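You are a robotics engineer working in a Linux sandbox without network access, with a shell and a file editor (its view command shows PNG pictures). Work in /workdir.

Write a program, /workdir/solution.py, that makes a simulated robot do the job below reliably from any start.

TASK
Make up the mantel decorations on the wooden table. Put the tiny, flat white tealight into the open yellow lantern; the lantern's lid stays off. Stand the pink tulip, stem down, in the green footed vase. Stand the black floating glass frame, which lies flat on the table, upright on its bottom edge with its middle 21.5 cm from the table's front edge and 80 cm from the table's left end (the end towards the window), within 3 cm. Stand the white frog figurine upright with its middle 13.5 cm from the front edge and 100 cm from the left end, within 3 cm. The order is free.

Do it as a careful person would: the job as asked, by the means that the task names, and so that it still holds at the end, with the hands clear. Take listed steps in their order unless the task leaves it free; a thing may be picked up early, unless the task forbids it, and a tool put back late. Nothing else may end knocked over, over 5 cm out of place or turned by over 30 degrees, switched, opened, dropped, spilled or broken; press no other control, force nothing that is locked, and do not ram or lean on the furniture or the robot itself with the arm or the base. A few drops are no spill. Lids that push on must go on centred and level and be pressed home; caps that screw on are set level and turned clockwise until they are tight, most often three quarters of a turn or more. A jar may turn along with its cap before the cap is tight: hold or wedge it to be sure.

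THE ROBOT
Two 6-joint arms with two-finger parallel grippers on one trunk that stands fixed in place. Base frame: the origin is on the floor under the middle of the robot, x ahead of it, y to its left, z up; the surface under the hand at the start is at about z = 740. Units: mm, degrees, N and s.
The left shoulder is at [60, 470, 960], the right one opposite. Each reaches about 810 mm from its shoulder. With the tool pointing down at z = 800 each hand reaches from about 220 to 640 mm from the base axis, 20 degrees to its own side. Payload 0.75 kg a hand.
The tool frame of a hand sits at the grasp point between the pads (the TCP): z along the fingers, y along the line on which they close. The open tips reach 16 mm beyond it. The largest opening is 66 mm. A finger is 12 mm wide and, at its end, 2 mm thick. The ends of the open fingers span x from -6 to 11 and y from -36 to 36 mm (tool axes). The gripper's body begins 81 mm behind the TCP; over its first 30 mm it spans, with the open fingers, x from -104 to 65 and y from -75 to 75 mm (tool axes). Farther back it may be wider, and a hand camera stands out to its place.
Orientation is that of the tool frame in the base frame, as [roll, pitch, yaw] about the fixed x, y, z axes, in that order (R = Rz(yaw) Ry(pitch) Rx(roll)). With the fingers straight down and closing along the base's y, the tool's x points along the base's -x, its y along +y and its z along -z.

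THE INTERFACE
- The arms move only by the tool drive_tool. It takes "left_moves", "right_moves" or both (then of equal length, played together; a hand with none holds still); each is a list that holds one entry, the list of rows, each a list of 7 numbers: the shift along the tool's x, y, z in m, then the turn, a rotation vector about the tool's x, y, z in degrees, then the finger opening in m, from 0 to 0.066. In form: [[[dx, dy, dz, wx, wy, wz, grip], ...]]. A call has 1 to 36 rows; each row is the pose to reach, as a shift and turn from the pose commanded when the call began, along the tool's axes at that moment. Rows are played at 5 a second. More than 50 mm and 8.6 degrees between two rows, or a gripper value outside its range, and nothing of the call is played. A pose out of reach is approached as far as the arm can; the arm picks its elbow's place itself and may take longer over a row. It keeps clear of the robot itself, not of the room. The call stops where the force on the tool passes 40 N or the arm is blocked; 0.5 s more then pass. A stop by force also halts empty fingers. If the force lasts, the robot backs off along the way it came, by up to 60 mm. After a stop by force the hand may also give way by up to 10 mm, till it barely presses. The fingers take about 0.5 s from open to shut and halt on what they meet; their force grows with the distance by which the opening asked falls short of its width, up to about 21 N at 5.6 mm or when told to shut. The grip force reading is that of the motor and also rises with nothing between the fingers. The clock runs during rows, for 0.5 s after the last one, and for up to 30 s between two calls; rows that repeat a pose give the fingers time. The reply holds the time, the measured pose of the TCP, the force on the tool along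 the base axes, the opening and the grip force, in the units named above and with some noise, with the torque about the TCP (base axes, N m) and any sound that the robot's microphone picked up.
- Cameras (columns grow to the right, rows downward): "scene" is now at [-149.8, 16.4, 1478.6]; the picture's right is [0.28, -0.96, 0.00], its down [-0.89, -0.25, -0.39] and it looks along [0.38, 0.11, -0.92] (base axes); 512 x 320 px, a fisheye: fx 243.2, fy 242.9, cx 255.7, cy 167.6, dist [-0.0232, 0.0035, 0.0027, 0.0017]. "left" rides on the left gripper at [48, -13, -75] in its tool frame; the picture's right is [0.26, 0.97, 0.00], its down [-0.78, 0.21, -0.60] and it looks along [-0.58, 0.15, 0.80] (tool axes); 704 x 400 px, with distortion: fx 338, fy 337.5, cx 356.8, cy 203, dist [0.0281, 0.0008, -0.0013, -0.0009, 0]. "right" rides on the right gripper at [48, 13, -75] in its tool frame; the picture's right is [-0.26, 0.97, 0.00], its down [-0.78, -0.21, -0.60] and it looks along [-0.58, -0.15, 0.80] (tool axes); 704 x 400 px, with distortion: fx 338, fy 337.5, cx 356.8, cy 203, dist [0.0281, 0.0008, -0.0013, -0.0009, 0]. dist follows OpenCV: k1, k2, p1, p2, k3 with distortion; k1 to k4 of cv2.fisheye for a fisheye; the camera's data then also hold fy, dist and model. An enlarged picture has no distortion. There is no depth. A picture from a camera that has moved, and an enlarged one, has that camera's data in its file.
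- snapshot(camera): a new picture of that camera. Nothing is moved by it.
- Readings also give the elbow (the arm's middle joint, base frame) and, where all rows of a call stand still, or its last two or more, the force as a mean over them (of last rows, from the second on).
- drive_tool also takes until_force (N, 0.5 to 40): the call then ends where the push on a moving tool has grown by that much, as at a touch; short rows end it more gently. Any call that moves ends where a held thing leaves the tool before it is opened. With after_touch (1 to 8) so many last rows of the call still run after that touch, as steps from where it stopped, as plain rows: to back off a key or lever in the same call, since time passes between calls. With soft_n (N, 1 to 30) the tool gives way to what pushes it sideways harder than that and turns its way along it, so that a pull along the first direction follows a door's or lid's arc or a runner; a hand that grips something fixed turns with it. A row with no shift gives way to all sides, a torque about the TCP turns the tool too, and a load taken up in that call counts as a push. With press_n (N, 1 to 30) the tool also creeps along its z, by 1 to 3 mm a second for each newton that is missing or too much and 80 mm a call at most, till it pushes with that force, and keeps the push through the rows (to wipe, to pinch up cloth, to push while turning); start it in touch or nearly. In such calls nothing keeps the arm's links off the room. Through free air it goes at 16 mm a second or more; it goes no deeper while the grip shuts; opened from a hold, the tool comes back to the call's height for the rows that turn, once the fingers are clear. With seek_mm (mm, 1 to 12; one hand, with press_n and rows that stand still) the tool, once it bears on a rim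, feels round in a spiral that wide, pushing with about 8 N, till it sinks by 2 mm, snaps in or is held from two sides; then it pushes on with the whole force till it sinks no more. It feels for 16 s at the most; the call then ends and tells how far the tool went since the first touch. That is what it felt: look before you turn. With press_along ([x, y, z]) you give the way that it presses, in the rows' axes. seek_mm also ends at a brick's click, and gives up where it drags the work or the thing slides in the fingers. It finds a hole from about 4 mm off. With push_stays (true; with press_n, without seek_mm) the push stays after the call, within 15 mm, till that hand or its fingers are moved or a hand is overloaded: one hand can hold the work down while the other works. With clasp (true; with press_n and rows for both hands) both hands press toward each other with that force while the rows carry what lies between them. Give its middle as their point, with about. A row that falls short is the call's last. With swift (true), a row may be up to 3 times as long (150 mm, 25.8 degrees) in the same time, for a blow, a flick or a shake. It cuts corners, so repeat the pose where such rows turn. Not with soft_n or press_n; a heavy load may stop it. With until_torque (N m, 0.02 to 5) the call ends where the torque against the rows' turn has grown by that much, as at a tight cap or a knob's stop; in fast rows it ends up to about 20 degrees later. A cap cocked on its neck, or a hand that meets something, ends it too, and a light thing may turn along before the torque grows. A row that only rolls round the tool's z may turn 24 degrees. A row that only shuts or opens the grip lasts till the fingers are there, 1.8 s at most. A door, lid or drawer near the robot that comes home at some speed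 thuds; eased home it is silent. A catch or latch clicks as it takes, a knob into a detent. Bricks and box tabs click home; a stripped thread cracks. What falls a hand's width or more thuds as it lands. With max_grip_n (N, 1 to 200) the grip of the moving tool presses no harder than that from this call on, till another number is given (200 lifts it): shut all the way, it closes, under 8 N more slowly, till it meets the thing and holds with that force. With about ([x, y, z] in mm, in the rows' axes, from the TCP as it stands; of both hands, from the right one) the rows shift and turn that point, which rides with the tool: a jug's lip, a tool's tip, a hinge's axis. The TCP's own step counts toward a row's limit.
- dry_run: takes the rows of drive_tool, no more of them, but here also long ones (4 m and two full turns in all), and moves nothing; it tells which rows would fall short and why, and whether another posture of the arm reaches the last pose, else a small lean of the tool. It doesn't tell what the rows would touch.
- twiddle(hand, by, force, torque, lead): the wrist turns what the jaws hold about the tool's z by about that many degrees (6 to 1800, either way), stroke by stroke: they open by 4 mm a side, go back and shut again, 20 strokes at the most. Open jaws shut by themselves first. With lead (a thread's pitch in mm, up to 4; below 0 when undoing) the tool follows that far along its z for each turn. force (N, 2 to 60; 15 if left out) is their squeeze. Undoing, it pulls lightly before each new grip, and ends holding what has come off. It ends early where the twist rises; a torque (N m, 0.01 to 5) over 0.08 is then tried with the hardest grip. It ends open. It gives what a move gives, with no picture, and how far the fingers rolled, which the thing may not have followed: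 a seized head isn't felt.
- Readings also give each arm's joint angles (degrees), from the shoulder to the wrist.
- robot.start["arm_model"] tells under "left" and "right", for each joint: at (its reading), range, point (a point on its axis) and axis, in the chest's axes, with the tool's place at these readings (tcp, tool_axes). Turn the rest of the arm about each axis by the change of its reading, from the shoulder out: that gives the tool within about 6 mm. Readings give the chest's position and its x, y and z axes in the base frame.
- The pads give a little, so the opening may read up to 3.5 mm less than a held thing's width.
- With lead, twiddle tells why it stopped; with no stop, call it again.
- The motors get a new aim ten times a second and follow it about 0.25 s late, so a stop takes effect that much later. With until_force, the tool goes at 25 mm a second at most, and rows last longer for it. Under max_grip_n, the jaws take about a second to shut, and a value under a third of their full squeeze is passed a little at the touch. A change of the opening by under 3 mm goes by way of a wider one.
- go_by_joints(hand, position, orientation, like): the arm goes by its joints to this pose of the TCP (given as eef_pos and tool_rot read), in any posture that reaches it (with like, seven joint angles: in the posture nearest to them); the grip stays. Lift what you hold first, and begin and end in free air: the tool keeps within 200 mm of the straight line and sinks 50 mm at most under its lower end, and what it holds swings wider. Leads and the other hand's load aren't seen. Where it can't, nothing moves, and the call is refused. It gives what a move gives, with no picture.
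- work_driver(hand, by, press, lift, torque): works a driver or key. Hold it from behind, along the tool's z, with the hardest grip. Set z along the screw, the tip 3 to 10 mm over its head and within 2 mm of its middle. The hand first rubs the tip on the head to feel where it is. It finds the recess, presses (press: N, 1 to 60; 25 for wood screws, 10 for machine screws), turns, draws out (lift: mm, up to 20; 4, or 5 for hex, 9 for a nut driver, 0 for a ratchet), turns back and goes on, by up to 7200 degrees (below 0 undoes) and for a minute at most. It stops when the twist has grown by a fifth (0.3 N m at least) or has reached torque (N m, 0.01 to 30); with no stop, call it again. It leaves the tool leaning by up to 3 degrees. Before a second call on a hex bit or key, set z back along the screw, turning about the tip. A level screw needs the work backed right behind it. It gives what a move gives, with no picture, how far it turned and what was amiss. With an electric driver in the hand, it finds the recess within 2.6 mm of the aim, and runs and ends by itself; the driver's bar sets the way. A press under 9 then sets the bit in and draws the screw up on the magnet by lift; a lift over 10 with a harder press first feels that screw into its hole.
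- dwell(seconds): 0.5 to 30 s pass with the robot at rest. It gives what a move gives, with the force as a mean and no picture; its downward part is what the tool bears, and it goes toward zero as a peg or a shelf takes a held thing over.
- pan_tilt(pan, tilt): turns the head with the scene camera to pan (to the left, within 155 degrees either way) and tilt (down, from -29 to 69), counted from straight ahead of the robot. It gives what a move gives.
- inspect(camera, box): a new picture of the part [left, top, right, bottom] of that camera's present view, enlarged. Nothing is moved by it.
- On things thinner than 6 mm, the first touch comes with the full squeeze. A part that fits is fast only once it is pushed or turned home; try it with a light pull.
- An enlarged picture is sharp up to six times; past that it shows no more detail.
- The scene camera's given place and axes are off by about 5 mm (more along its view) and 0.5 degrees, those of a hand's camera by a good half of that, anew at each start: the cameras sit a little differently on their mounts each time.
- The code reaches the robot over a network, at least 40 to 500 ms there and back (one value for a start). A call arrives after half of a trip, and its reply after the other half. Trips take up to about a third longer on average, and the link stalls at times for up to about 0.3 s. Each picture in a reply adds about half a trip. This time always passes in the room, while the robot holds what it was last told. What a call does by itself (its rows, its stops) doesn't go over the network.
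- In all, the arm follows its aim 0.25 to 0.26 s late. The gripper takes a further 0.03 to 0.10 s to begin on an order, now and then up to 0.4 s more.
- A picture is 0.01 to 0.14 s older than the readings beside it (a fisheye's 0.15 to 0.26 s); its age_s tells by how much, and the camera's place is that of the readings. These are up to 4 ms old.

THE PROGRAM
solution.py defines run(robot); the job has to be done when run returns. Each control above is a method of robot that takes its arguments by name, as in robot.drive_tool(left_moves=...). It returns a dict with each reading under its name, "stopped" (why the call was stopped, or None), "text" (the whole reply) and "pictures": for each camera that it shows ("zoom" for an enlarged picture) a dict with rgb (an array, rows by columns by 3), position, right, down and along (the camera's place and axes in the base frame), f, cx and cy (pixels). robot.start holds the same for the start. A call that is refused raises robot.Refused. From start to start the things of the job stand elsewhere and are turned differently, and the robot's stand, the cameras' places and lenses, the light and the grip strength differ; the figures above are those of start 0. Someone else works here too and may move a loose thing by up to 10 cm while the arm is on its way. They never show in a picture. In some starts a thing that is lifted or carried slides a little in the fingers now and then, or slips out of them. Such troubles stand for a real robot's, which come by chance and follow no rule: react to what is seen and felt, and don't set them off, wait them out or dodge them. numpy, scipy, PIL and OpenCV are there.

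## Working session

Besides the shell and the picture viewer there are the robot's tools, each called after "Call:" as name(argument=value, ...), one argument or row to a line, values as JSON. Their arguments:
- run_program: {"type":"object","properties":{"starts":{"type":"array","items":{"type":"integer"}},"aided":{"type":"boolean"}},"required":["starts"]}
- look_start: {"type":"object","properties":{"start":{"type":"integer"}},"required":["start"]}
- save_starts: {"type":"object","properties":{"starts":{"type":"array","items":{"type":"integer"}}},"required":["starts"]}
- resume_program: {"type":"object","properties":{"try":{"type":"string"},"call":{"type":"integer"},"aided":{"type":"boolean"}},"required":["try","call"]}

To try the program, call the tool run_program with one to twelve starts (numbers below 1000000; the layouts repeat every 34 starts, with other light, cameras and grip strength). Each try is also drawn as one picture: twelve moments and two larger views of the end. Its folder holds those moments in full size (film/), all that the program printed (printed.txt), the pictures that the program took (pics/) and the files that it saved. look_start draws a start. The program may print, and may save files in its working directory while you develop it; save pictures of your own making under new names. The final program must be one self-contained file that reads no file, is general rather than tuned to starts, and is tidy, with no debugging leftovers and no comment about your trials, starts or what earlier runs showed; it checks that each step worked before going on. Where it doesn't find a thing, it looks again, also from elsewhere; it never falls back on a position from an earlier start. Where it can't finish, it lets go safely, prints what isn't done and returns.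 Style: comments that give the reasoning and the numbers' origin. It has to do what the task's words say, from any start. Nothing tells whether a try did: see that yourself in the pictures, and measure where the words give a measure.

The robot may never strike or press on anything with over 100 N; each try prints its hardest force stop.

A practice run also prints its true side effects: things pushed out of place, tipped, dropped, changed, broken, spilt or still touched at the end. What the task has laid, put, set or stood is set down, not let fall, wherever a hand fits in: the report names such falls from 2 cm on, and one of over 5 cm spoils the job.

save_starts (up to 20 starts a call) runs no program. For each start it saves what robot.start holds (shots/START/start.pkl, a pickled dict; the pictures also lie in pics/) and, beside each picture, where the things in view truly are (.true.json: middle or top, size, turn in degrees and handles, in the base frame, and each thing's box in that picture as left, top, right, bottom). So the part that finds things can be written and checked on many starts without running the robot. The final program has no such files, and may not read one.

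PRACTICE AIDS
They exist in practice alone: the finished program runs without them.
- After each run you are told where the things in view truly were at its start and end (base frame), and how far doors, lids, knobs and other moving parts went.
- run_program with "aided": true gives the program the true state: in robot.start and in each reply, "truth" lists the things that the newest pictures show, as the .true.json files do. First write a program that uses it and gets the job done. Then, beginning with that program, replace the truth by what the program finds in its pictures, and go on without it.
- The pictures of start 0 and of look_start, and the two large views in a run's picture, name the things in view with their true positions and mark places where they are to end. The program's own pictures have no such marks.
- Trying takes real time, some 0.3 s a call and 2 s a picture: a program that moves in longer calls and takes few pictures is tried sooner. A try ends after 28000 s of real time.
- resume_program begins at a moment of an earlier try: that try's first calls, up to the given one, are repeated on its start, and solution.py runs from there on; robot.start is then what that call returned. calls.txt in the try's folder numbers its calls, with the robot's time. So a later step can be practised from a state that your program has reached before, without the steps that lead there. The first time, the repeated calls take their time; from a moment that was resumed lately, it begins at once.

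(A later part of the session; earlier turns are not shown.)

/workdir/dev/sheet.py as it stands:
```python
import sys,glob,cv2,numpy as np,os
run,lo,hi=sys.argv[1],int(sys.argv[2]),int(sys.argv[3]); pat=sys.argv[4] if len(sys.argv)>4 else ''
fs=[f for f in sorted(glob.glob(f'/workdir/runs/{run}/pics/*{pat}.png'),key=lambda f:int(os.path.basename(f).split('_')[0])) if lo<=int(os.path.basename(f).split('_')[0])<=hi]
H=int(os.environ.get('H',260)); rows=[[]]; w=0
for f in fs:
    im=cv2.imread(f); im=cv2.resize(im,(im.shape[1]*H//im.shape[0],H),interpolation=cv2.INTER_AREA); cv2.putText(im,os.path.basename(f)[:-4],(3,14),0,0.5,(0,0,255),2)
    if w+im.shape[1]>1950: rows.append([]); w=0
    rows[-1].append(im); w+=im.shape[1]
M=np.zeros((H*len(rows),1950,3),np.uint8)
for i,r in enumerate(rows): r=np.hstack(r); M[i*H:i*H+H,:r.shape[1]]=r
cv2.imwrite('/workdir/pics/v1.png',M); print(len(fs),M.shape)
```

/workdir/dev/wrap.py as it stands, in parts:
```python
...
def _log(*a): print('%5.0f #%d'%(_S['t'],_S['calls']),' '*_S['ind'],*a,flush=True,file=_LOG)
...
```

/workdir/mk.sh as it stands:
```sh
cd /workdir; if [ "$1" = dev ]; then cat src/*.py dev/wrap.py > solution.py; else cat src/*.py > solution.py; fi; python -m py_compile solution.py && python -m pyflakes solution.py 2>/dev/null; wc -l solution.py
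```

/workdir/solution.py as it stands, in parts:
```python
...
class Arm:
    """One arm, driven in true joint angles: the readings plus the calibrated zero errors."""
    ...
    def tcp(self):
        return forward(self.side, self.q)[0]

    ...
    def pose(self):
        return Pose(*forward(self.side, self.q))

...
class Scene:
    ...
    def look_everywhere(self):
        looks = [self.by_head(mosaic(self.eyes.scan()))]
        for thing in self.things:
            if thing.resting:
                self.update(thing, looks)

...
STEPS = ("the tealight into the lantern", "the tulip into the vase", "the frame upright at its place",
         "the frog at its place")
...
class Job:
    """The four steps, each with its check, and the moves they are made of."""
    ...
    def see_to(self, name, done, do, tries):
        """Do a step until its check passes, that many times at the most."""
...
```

View /workdir/pics/v1.png

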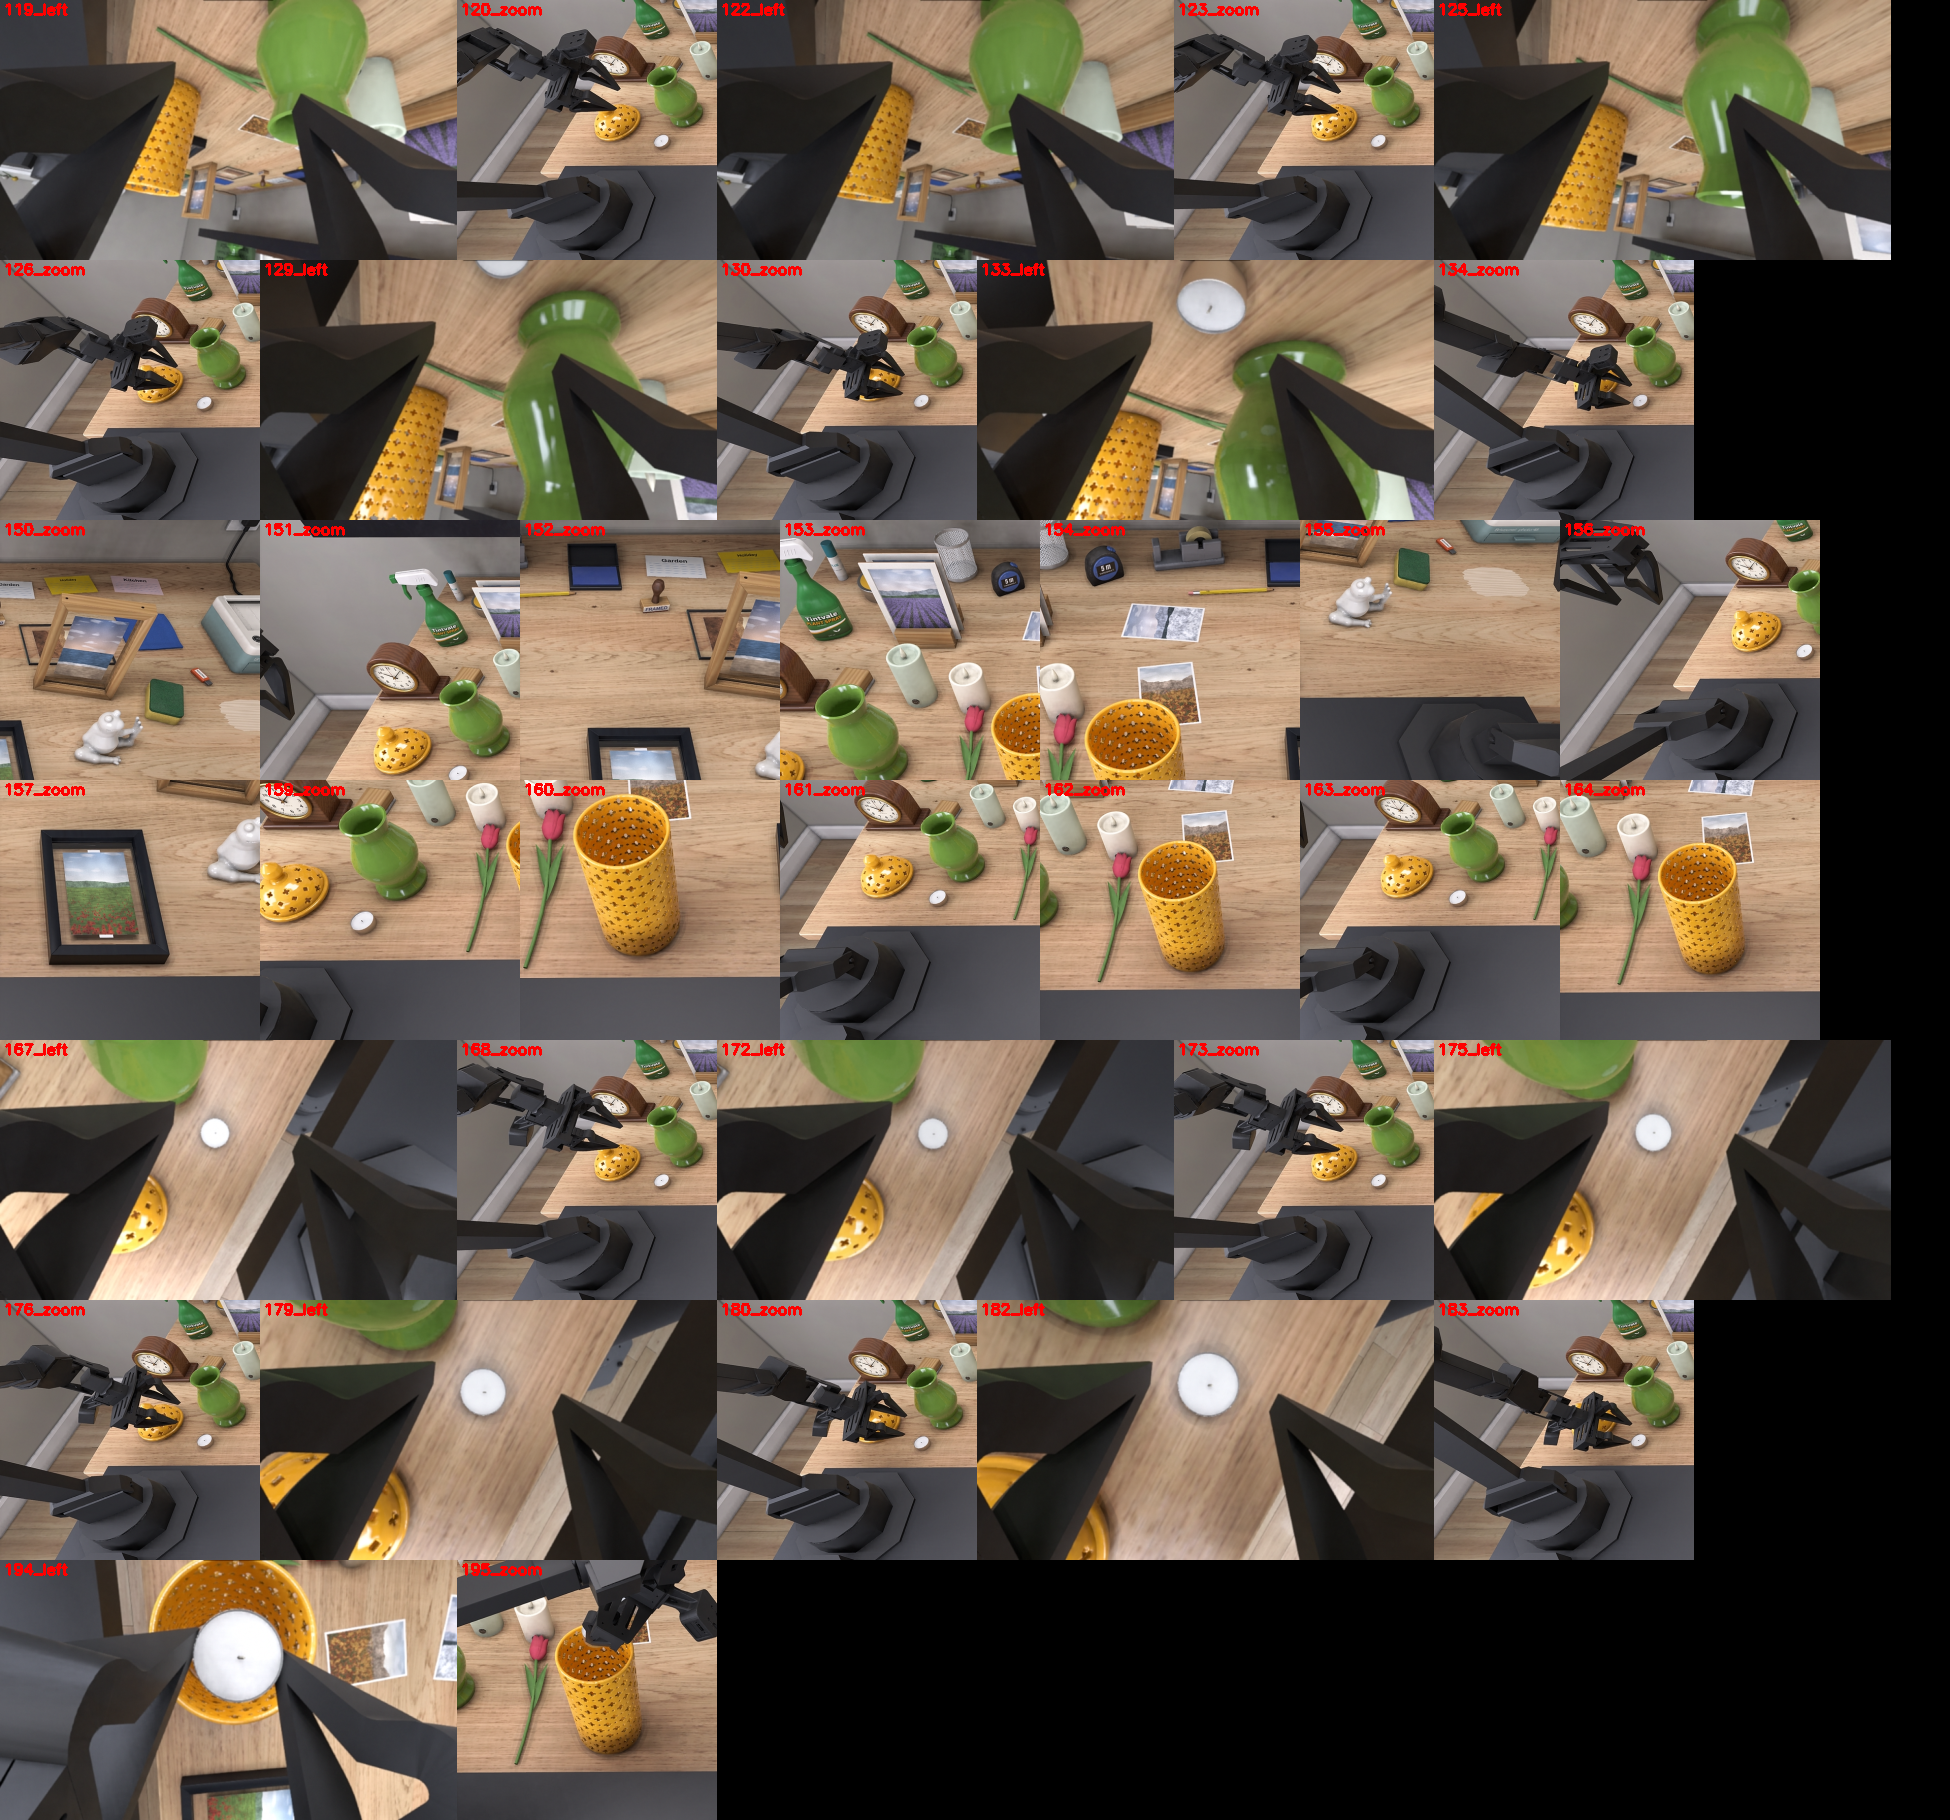

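```bash
cd /workdir && sh mk.sh dev && cat >> solution.py <<'E'
def _work(self):
    steps = [(self.tealight_done, self.put_tealight), (self.tulip_done, self.put_tulip),
             (self.frame_done, self.put_frame), (self.frog_done, self.put_frog)]
    pl=Arm._play
    def play(a,*r,**k):
        o=pl(a,*r,**k)
        if a.tcp[2]<800 and a.side=='left': _log('      play',a.tcp,'F',a.force,'q',a.q,'cmd',a.command+a.zero-a.q,'w',a.width)
        return o
    Arm._play=play
    self.scene.look_everywhere()
    short=self.scene.tealight.pose.position[0]<300
    for name, step in zip(STEPS, steps):
        self.see_to(name, *step, 1 if short else 3)
        if short: break
Job.work=_work
E
```

```text
2413 solution.py
```

Call:
resume_program(
  try="061_start257",
  call=1,
  aided=true,
)

```text
start 257: the program ran to its end; ended at 274 s after 134 calls; force stops 1, the hardest at 40 N; side effects: none; picture: runs/062_start257/film.png
truly, at the start (base frame, mm): tealight middle [244.0, 363.0, 748.0], turned 176.0 degrees; ceramic lantern middle [307.0, 107.0, 848.0], turned -2.0 degrees; silk tulip middle [366.0, 259.0, 751.0], turned -90.0 degrees; footed vase middle [383.0, 413.0, 828.0], turned -66.0 degrees; floating frame middle [354.0, -180.0, 755.0], turned 90.0 degrees; framing table top [525.0, -150.0, 740.0], turned -90.0 degrees; frog figurine middle [414.0, -424.0, 790.0], turned -90.0 degrees; glazed poppy photo middle [353.0, -180.0, 756.0], turned 90.0 degrees; floating frame pane middle [353.0, -180.0, 754.0], turned 90.0 degrees; top rail middle [457.0, -180.0, 755.0], turned 90.0 degrees
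truly, at the end (base frame, mm): tealight middle [290.0, 453.0, 748.0], turned 178.0 degrees; ceramic lantern middle [307.0, 107.0, 848.0], turned -2.0 degrees; silk tulip middle [366.0, 259.0, 751.0], turned -90.0 degrees; footed vase middle [383.0, 413.0, 828.0], turned -66.0 degrees; floating frame middle [354.0, -180.0, 755.0], turned 90.0 degrees; framing table top [525.0, -150.0, 740.0], turned -90.0 degrees; frog figurine middle [414.0, -424.0, 790.0], turned -90.0 degrees; lantern lid middle [350.0, 600.0, 790.0], turned -90.0 degrees
truly, parts that move: green candle key slides from 0 (shut) to 2 (open) mm: -0 at the start, -0 to -0 on the way, -0 at the end; cream candle key slides from 0 (shut) to 2 (open) mm: -0 at the start, -0 to -0 on the way, -0 at the end; minute hand turns from 0 (shut) to 360 (open) degrees: 0 at the start, 0 to 0 on the way, 0 at the end; second hand turns from 0 (shut) to 360 (open) degrees: -0 at the start, -0 to -0 on the way, -0 at the end; hour hand turns from 0 (shut) to 360 (open) degrees: -0 at the start, -0 to -0 on the way, -0 at the end
Putting the tealight into the lantern: the fingers closed to 49 mm: that is not the tealight.
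Not done: putting the tealight into the lantern; the tulip into the vase; the frame upright at its place; the frog at its place.
```

Call:
resume_program(
  try="061_start250",
  call=1,
  aided=true,
)

```text
start 250: the program ran to its end; ended at 606 s after 310 calls; force stops 0; side effects: none; picture: runs/063_start250/film.png
truly, at the start (base frame, mm): tealight middle [375.0, 281.0, 748.0], turned -158.0 degrees; ceramic lantern middle [479.0, 219.0, 848.0], turned -88.0 degrees; silk tulip middle [416.0, 359.0, 751.0], turned -90.0 degrees; footed vase middle [373.0, 510.0, 828.0], turned 14.0 degrees; floating frame middle [404.0, -80.0, 755.0], turned 90.0 degrees; framing table top [575.0, -50.0, 740.0], turned -90.0 degrees; frog figurine middle [439.0, -291.0, 790.0], turned -90.0 degrees; top rail middle [630.0, -300.0, 957.0], turned 78.0 degrees
truly, at the end (base frame, mm): ceramic lantern middle [479.0, 219.0, 848.0], turned -88.0 degrees; silk tulip middle [366.0, 533.0, 898.0], turned -138.0 degrees; footed vase middle [373.0, 510.0, 828.0], turned 14.0 degrees; floating frame middle [467.0, 49.0, 854.0], turned 91.0 degrees; framing table top [575.0, -50.0, 740.0], turned -90.0 degrees; frog figurine middle [387.0, -164.0, 790.0], turned -36.0 degrees
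truly, parts that move: green candle key slides from 0 (shut) to 2 (open) mm: -0 at the start, -0 to -0 on the way, -0 at the end; cream candle key slides from 0 (shut) to 2 (open) mm: -0 at the start, -0 to -0 on the way, -0 at the end; left framing table drawer slides from 0 (shut) to 685 (open) mm: 0 at the start, 0 to 0 on the way, 0 at the end; right framing table drawer slides from 0 (shut) to 685 (open) mm: 0 at the start, 0 to 0 on the way, 0 at the end
Putting the frog at its place: the frog has tipped over.
Putting the frog at its place: the right arm cannot reach [ 354. -176.  813.].
All four decorations are in place.
```

```bash
cd /workdir && cp solution_061.py solution.py; cut -c1-230 runs/062_start257/log.txt; echo; grep -n "frog_done" runs/063_start250/log.txt | head -1; sed -n '/frog_done/,$p' runs/063_start250/log.txt | cut -c1-200
```

```text
  144 #51  calib rms 0.32 n14 [  7.2  -7.3 -10.1  -0.1   0.3  -1.1] [(array([ 0.1, -0.2,  0.1,  2.1, -3. ,  1.7]), array([-4.3, -1. ,  0.6])), (array([-0.7,  0. ,  0.3,  0.4,  0.1,  2.5]), array([ 0.2, -0.3,  0.7]))]
  144 #51  table [217.9 742.2] -0.60 true [205. 750.]
  144 #61     upd lantern seen err [ 4.1 -6. ] moved 0 yaw 0
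  144 #61     upd vase seen err [ 7.5 -7.4] moved 0 yaw 0
  144 #61     upd frame seen err [ 1.3 -5.5] moved 0 yaw -91
  144 #61     upd frog seen err [ 0.5 -4.5] moved 0 yaw 0
  144 #61     upd tulip seen err [12.5 -7. ] moved 0 yaw 0
  144 #61     upd tealight seen err [10.4 -3.9] moved 0 yaw 0
  144 #61  tealight_done  -> False (0s)
  182 #70        upd vase seen err [ 9.7 -3.9] moved 4 yaw 0
  193 #77        truth tealight [244.0, 363.0, 748.0] -> [287.0, 453.0, 748.0] yaw 177.0 tilt 0
  193 #79        upd tealight hidden err NONE moved 0 
  193 #79    come_in tealight gap 14 tilt 0 n13 q[30, 12, 148, 0, 20, -135] miss [-0.9 -1.2 48.2] F [ 2.4 -2.1  7.7] -> False (29s)
  193 #80       upd tealight hidden err NONE moved 0 
  205 #92       upd tealight seen err [11.  -4.7] moved 0 yaw 0
  244 #113           play [291.7 460.6 772.7] F [1.  3.7 7.4] q [ -22.8   15.4  147.9 -122.4  -35.7   29.2] cmd [ 0.   0.2 -0.1 -0.  -0.1  0.1] w 56.1
  246 #114           play [295.1 462.  774. ] F [-5.7 -5.5 -4.3] q [ -22.9   15.5  147.  -123.6  -36.4   30.4] cmd [-0.4 -0.7 -0.4  0.4 -0.3 -0.4] w 56.1
  247 #115           play [293.1 460.5 774. ] F [10.   3.9 -9.1] q [ -22.9   15.3  147.7 -122.4  -36.1   29.3] cmd [-0.2 -1.4  0.2  0.1  0.2 -0.2] w 56.1
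  249 #116           play [296.9 454.4 760.1] F [-10.8   3.5  17.5] q [ -21.    18.9  147.3 -116.9  -33.9   24.5] cmd [ 0.2  0.3 -0.6  0.2  0.2 -0. ] w 56.6
  249 #116    come_in tealight gap 18 tilt 30 n14 q[-21, 19, 147, -118, -34, 25] miss [ 0.9 -1.7  0.3] F [-10.8   3.5  17.5] -> True (46s)
  250 #117    STOPPED drive_tool stopped in row 1 (left hand): the force on the tool passed its limit at 40 N (the readings are from after the stop); the commanded pose is now the measured one
  250 #117       truth tealight [287.0, 453.0, 748.0] -> [290.0, 453.0, 748.0] yaw 178.0 tilt 0
  251 #118          play [295.5 452.9 759.7] F [2.  1.8 0.9] q [ -21.    19.1  147.5 -116.4  -34.1   24.4] cmd [-0.2 -0.6 -0.2  0.3 -0.1 -0.1] w 49.0
  252 #119          play [296.5 453.8 760.2] F [-1.2 -2.3  0.1] q [ -21.2   19.   147.5 -116.1  -34.1   23.9] cmd [-0.  -0.5 -0.2 -0.  -0.1  0.4] w 54.2
  256 #121          play [297.4 454.5 760.3] F [-0.4 -0.7  1.5] q [ -21.3   19.   147.4 -116.   -34.1   23.9] cmd [ 0.1 -0.5 -0.1 -0.1 -0.1  0.4] w 56.2
  256 #121   take TROUBLE the fingers closed to 49 mm: that is not the tealight
  256 #121  put_tealight TROUBLE the fingers closed to 49 mm: that is not the tealight
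  269 #134  recover  -> None (43s)
  269 #134  tealight_done  -> False (0s)
  269 #134  real 513

72:  469 #224  frog_done  -> False (2s)
  469 #224  frog_done  -> False (2s)
  475 #226       truth frog figurine [439.0, -291.0, 790.0] -> [489.0, -216.0, 789.0] yaw -75.0 tilt 44
  477 #227       truth frog figurine [489.0, -216.0, 789.0] -> [529.0, -216.0, 772.0] yaw -69.0 tilt 90
  477 #229        upd frog seen err [1.  7.8] moved 76 yaw 107
  477 #231    come_in frog gap 18 tilt 0 n6 q[28, 28, 98, 0, 54, -64] miss [-2.  -1.7 76.1] F [-12.4  -6.5   0.8] -> False (16s)
  477 #232   take TROUBLE the frog has tipped over
  477 #232  put_frog TROUBLE the frog has tipped over
  490 #243      upd frog seen err [-0.1  7.4] moved 1 yaw 101
  490 #243  recover  -> None (27s)
  490 #244      upd frog seen err [-0.2  7.3] moved 0 yaw 103
  490 #244  frog_done  -> False (5s)
  490 #245       upd frog seen err [-0.1  7.4] moved 0 yaw 107
  505 #246       follow miss right [-0.4  0.3  0.2  0.   0.1 -0.4] F [-21.7 -13.9  -7.4] q [32. 33. 55.  0. 86. 11.]
  507 #250        upd frog seen err [-0.6  7.4] moved 1 yaw 102
  511 #254        upd frog seen err [-1.1  7.7] moved 1 yaw 100
  520 #259        upd frog seen err [-1.1  7.7] moved 0 yaw 100
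  526 #264        upd frog seen err [-1.3  7.7] moved 0 yaw 98
  535 #269        upd frog seen err [-1.1  7.4] moved 1 yaw 103
  541 #270        follow miss right [ 0.1  0.  -0.2  0.   0.   0. ] F [-23.8 -12.5   3.2] q [30. 57. 51.  0. 72.  8.]
  544 #272    come_in frog gap 17 tilt 0 n15 q[30, 58, 51, 0, 70, 9] miss [-2.  -0.7 -1.8] F [-5.7 -4.   5.1] -> True (74s)
  546 #273   take  -> right w 35.4 grasp [ 8.1 13.9 78.2] (89s)
  548 #274      held frog in tool [ 31.9 -21.3  -8.3] tilt 91 w 35.4 z 777
  548 #276    held_frog true [[528.0, -216.0, 787.0], 91] -> back 89.7 side 5.7 c [ 527.6 -208.8  783.4] (6s)
  548 #276   look_at_frog  -> 1.1669801681635148 (6s)
  560 #278      held frog in tool [ 27.9 -18.  -11.4] tilt 3 w 35.3 z 902
  571 #286   come_in spot gap 16 tilt 92 n5 q[40, 45, 133, -15, -89, 1] miss [-0.1  0.2 15.9] F [-4.7 -4.3 10.1] -> True (26s)
  571 #288    held_frog true [[390.0, -155.0, 809.0], 3] -> back -2.5 side 3.1 c [ 391.4 -145.2  808.2] (5s)
  571 #288   look_at_frog  -> 3.229132618993933 (5s)
  577 #291       held frog in tool [ 27.7 -16.8 -14.2] tilt 3 w 34.8 z 820
  579 #292       grip 0/1 frog [390.0, -159.0, 792.0] 3 -> [388.0, -161.0, 790.0] 3 z 818.1
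  581 #293       held frog in tool [ 26.8 -16.8 -18.7] tilt 5 w 35.5 z 818
  584 #295        grip 40/200 frog [388.0, -159.0, 790.0] 5 -> [388.0, -160.0, 790.0] 3 z 817.8
  587 #297        truth frog figurine [388.0, -160.0, 790.0] -> [387.0, -164.0, 790.0] yaw -36.0 tilt 0
  587 #297        grip 66/200 frog [388.0, -160.0, 790.0] 4 -> [387.0, -164.0, 790.0] 0 z 817.5
  587 #297    release TROUBLE the right arm cannot reach [ 354. -176.  813.]
  587 #297   stand_frog TROUBLE the right arm cannot reach [ 354. -176.  813.]
  587 #297  put_frog TROUBLE the right arm cannot reach [ 354. -176.  813.]
  598 #309      upd frog seen err [ 1.8 10.4] moved 17 yaw 55
  598 #309  recover  -> None (39s)
  598 #310  frog_done  -> True (5s)
  598 #310  real 1208
```

```bash
cd /workdir && ls runs/061_start250/pics | grep png | sort -n | sed -n 135,260p | tr '\n' ' '; H=240 python dev/sheet.py 061_start250 345 415
```

```text
305_right.png 306_zoom.png 307_zoom.png 309_right.png 310_zoom.png 311_zoom.png 316_right.png 317_zoom.png 322_zoom.png 325_zoom.png 329_right.png 330_zoom.png 346_zoom.png 347_zoom.png 348_zoom.png 349_zoom.png 350_zoom.png 351_zoom.png 352_zoom.png 353_zoom.png 354_zoom.png 355_zoom.png 356_zoom.png 357_zoom.png 360_right.png 361_zoom.png 362_zoom.png 368_right.png 369_zoom.png 370_zoom.png 374_right.png 375_zoom.png 376_zoom.png 379_zoom.png 380_zoom.png 381_zoom.png 382_zoom.png 383_zoom.png 384_zoom.png 385_zoom.png 386_zoom.png 387_zoom.png 388_zoom.png 392_right.png 393_zoom.png 394_zoom.png 398_right.png 399_zoom.png 400_zoom.png 404_right.png 405_zoom.png 406_zoom.png 407_right.png 409_zoom.png 410_zoom.png 411_zoom.png 415_right.png 416_zoom.png 417_zoom.png 420_zoom.png 421_zoom.png 422_zoom.png 423_zoom.png 424_zoom.png 425_zoom.png 426_zoom.png 427_zoom.png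 428_zoom.png 429_zoom.png 432_right.png 433_zoom.png 434_zoom.png 436_zoom.png 437_zoom.png 438_zoom.png 439_zoom.png 440_zoom.png 441_zoom.png 442_zoom.png 443_zoom.png 444_zoom.png 445_zoom.png 449_right.png 450_zoom.png 451_zoom.png 453_zoom.png 454_zoom.png 455_zoom.png 456_zoom.png 457_zoom.png 458_zoom.png 459_zoom.png 460_zoom.png 461_zoom.png 462_zoom.png 463_zoom.png 464_zoom.png 467_right.png 468_zoom.png 469_zoom.png 473_right.png 474_zoom.png 475_zoom.png 477_right.png 478_zoom.png 479_zoom.png 482_zoom.png 483_zoom.png 484_zoom.png 485_zoom.png 486_zoom.png 487_zoom.png 488_zoom.png 489_zoom.png 490_zoom.png 491_zoom.png 494_right.png 496_zoom.png 497_zoom.png 499_zoom.png 500_zoom.png 501_zoom.png 502_zoom.png 503_zoom.png 504_zoom.png 505_zoom.png 45 (1680, 1950, 3)
```

View /workdir/pics/v1.png

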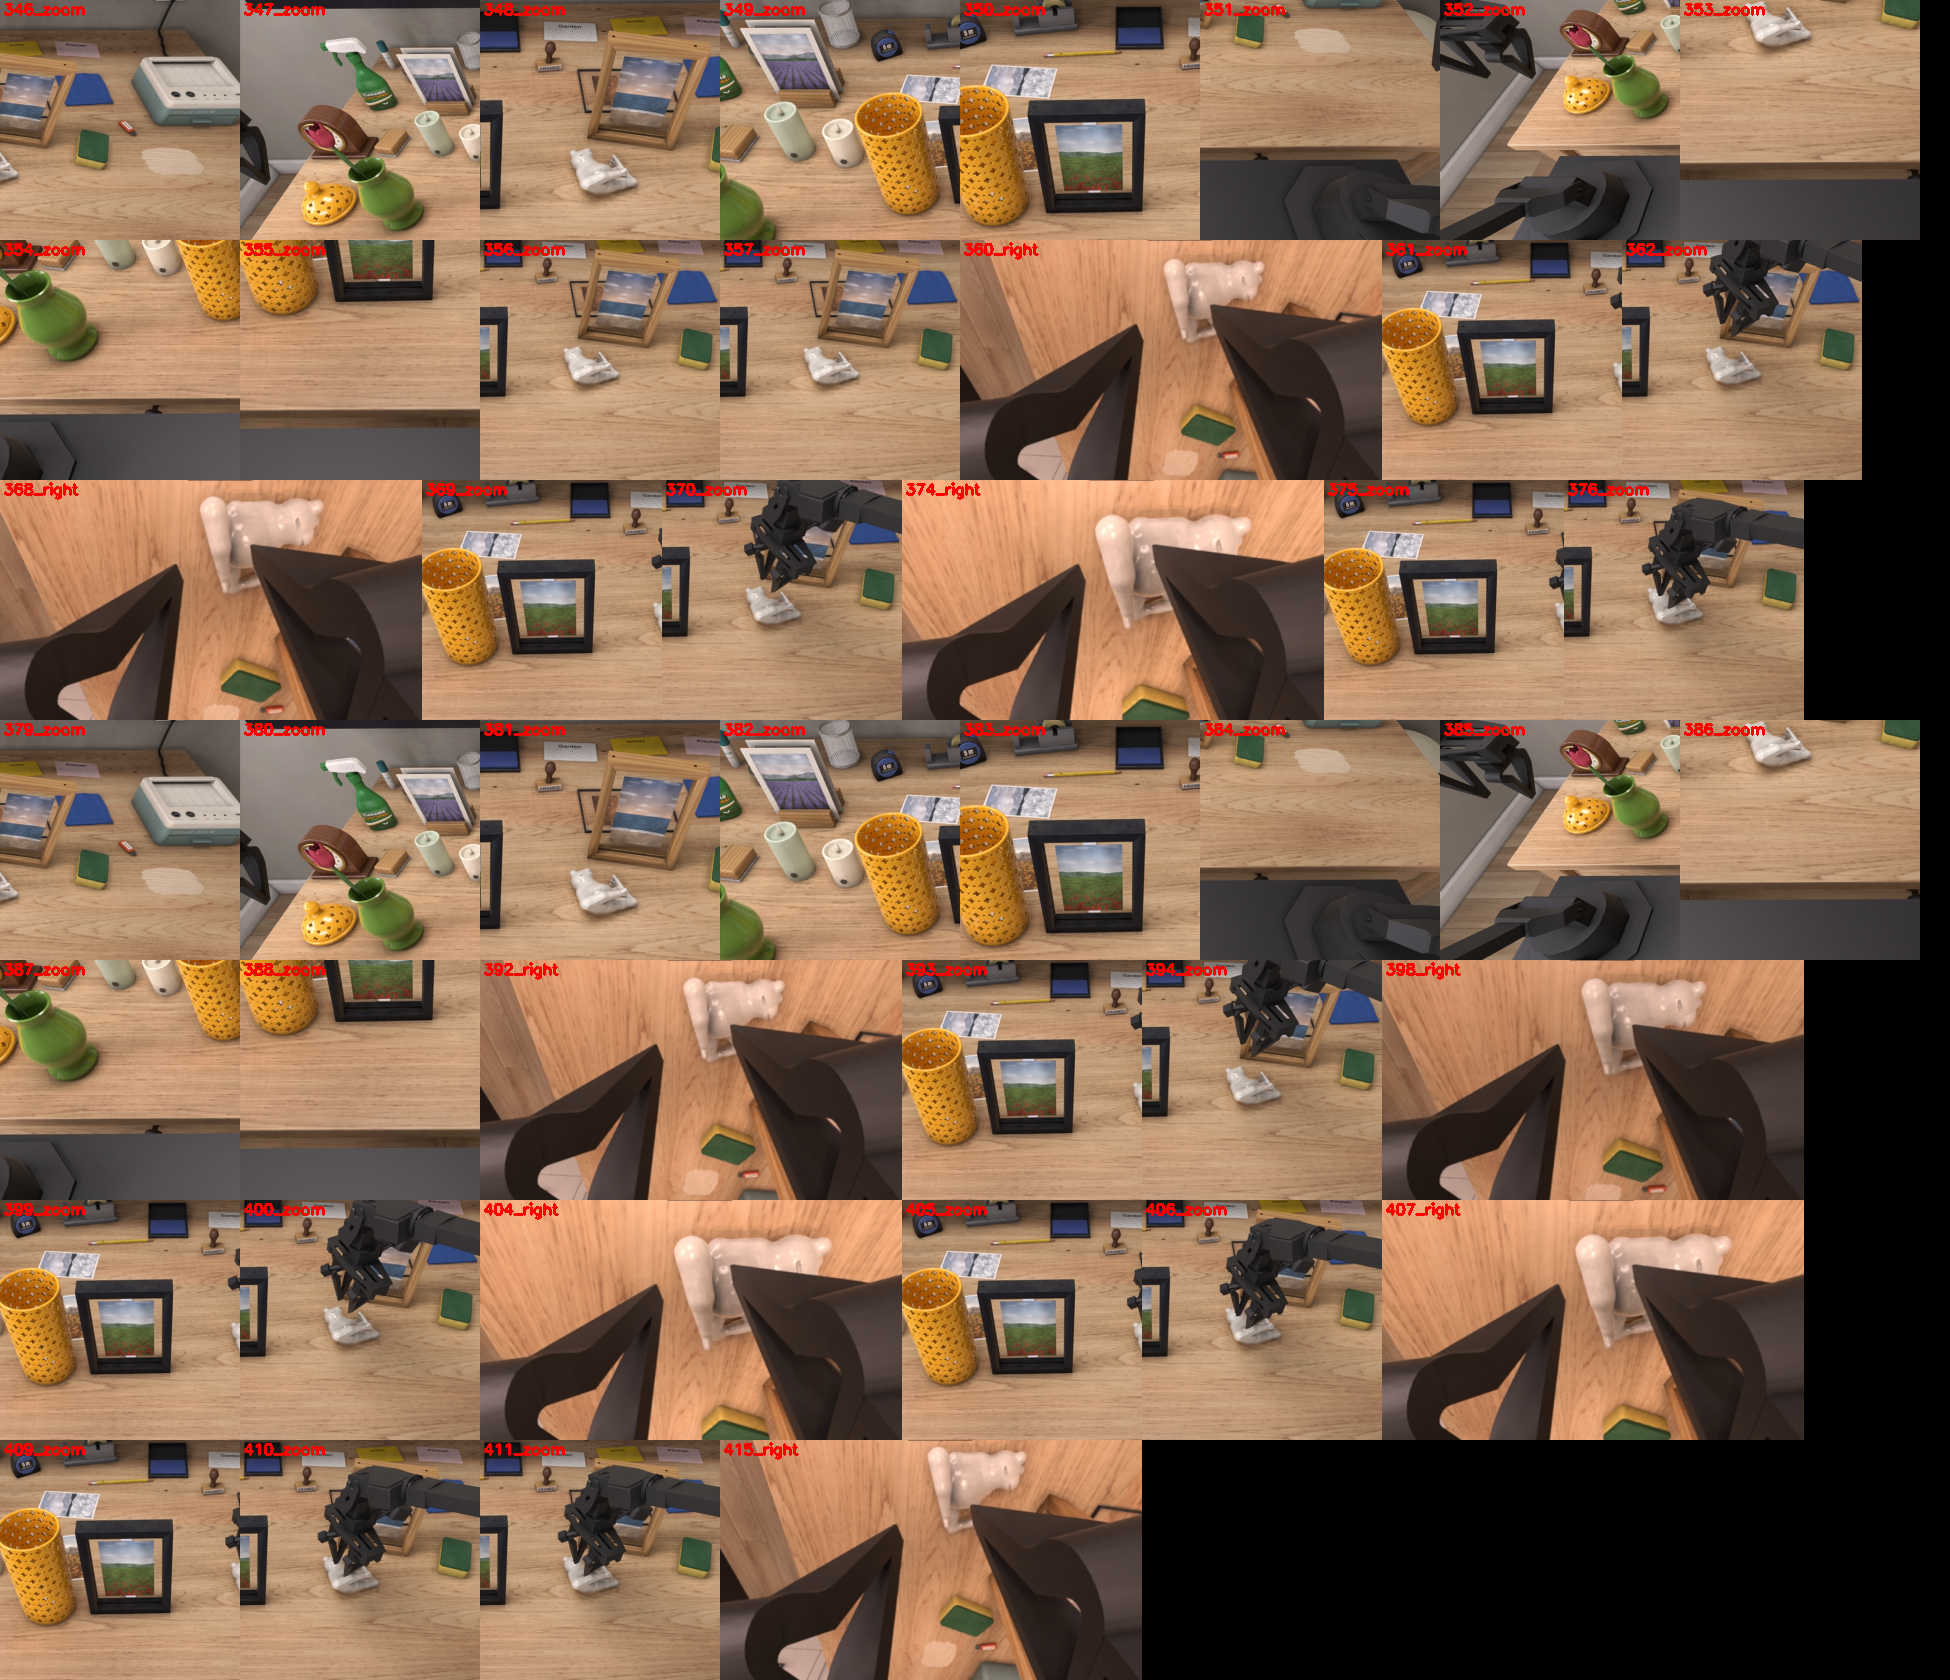

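```bash
cd /workdir && md5sum solution.py solution_061.py && wc -l solution.py src/*.py && ls && diff -rq src src_v6
```

```text
cb926df5647c86309157dd51dd8059a7  solution.py
cb926df5647c86309157dd51dd8059a7  solution_061.py
  2311 solution.py
   630 src/a_core.py
   201 src/b_shapes.py
   463 src/c_seeing.py
   173 src/d_room.py
   381 src/e_plans.py
   463 src/f_job.py
  4622 total
__pycache__
dev
mk.sh
mont.py
pics
runs
shots
solution.py
solution_043.py
solution_055.py
solution_061.py
src
src_v1
src_v2
src_v3
src_v4
src_v5
src_v6
start0
tab.py
```

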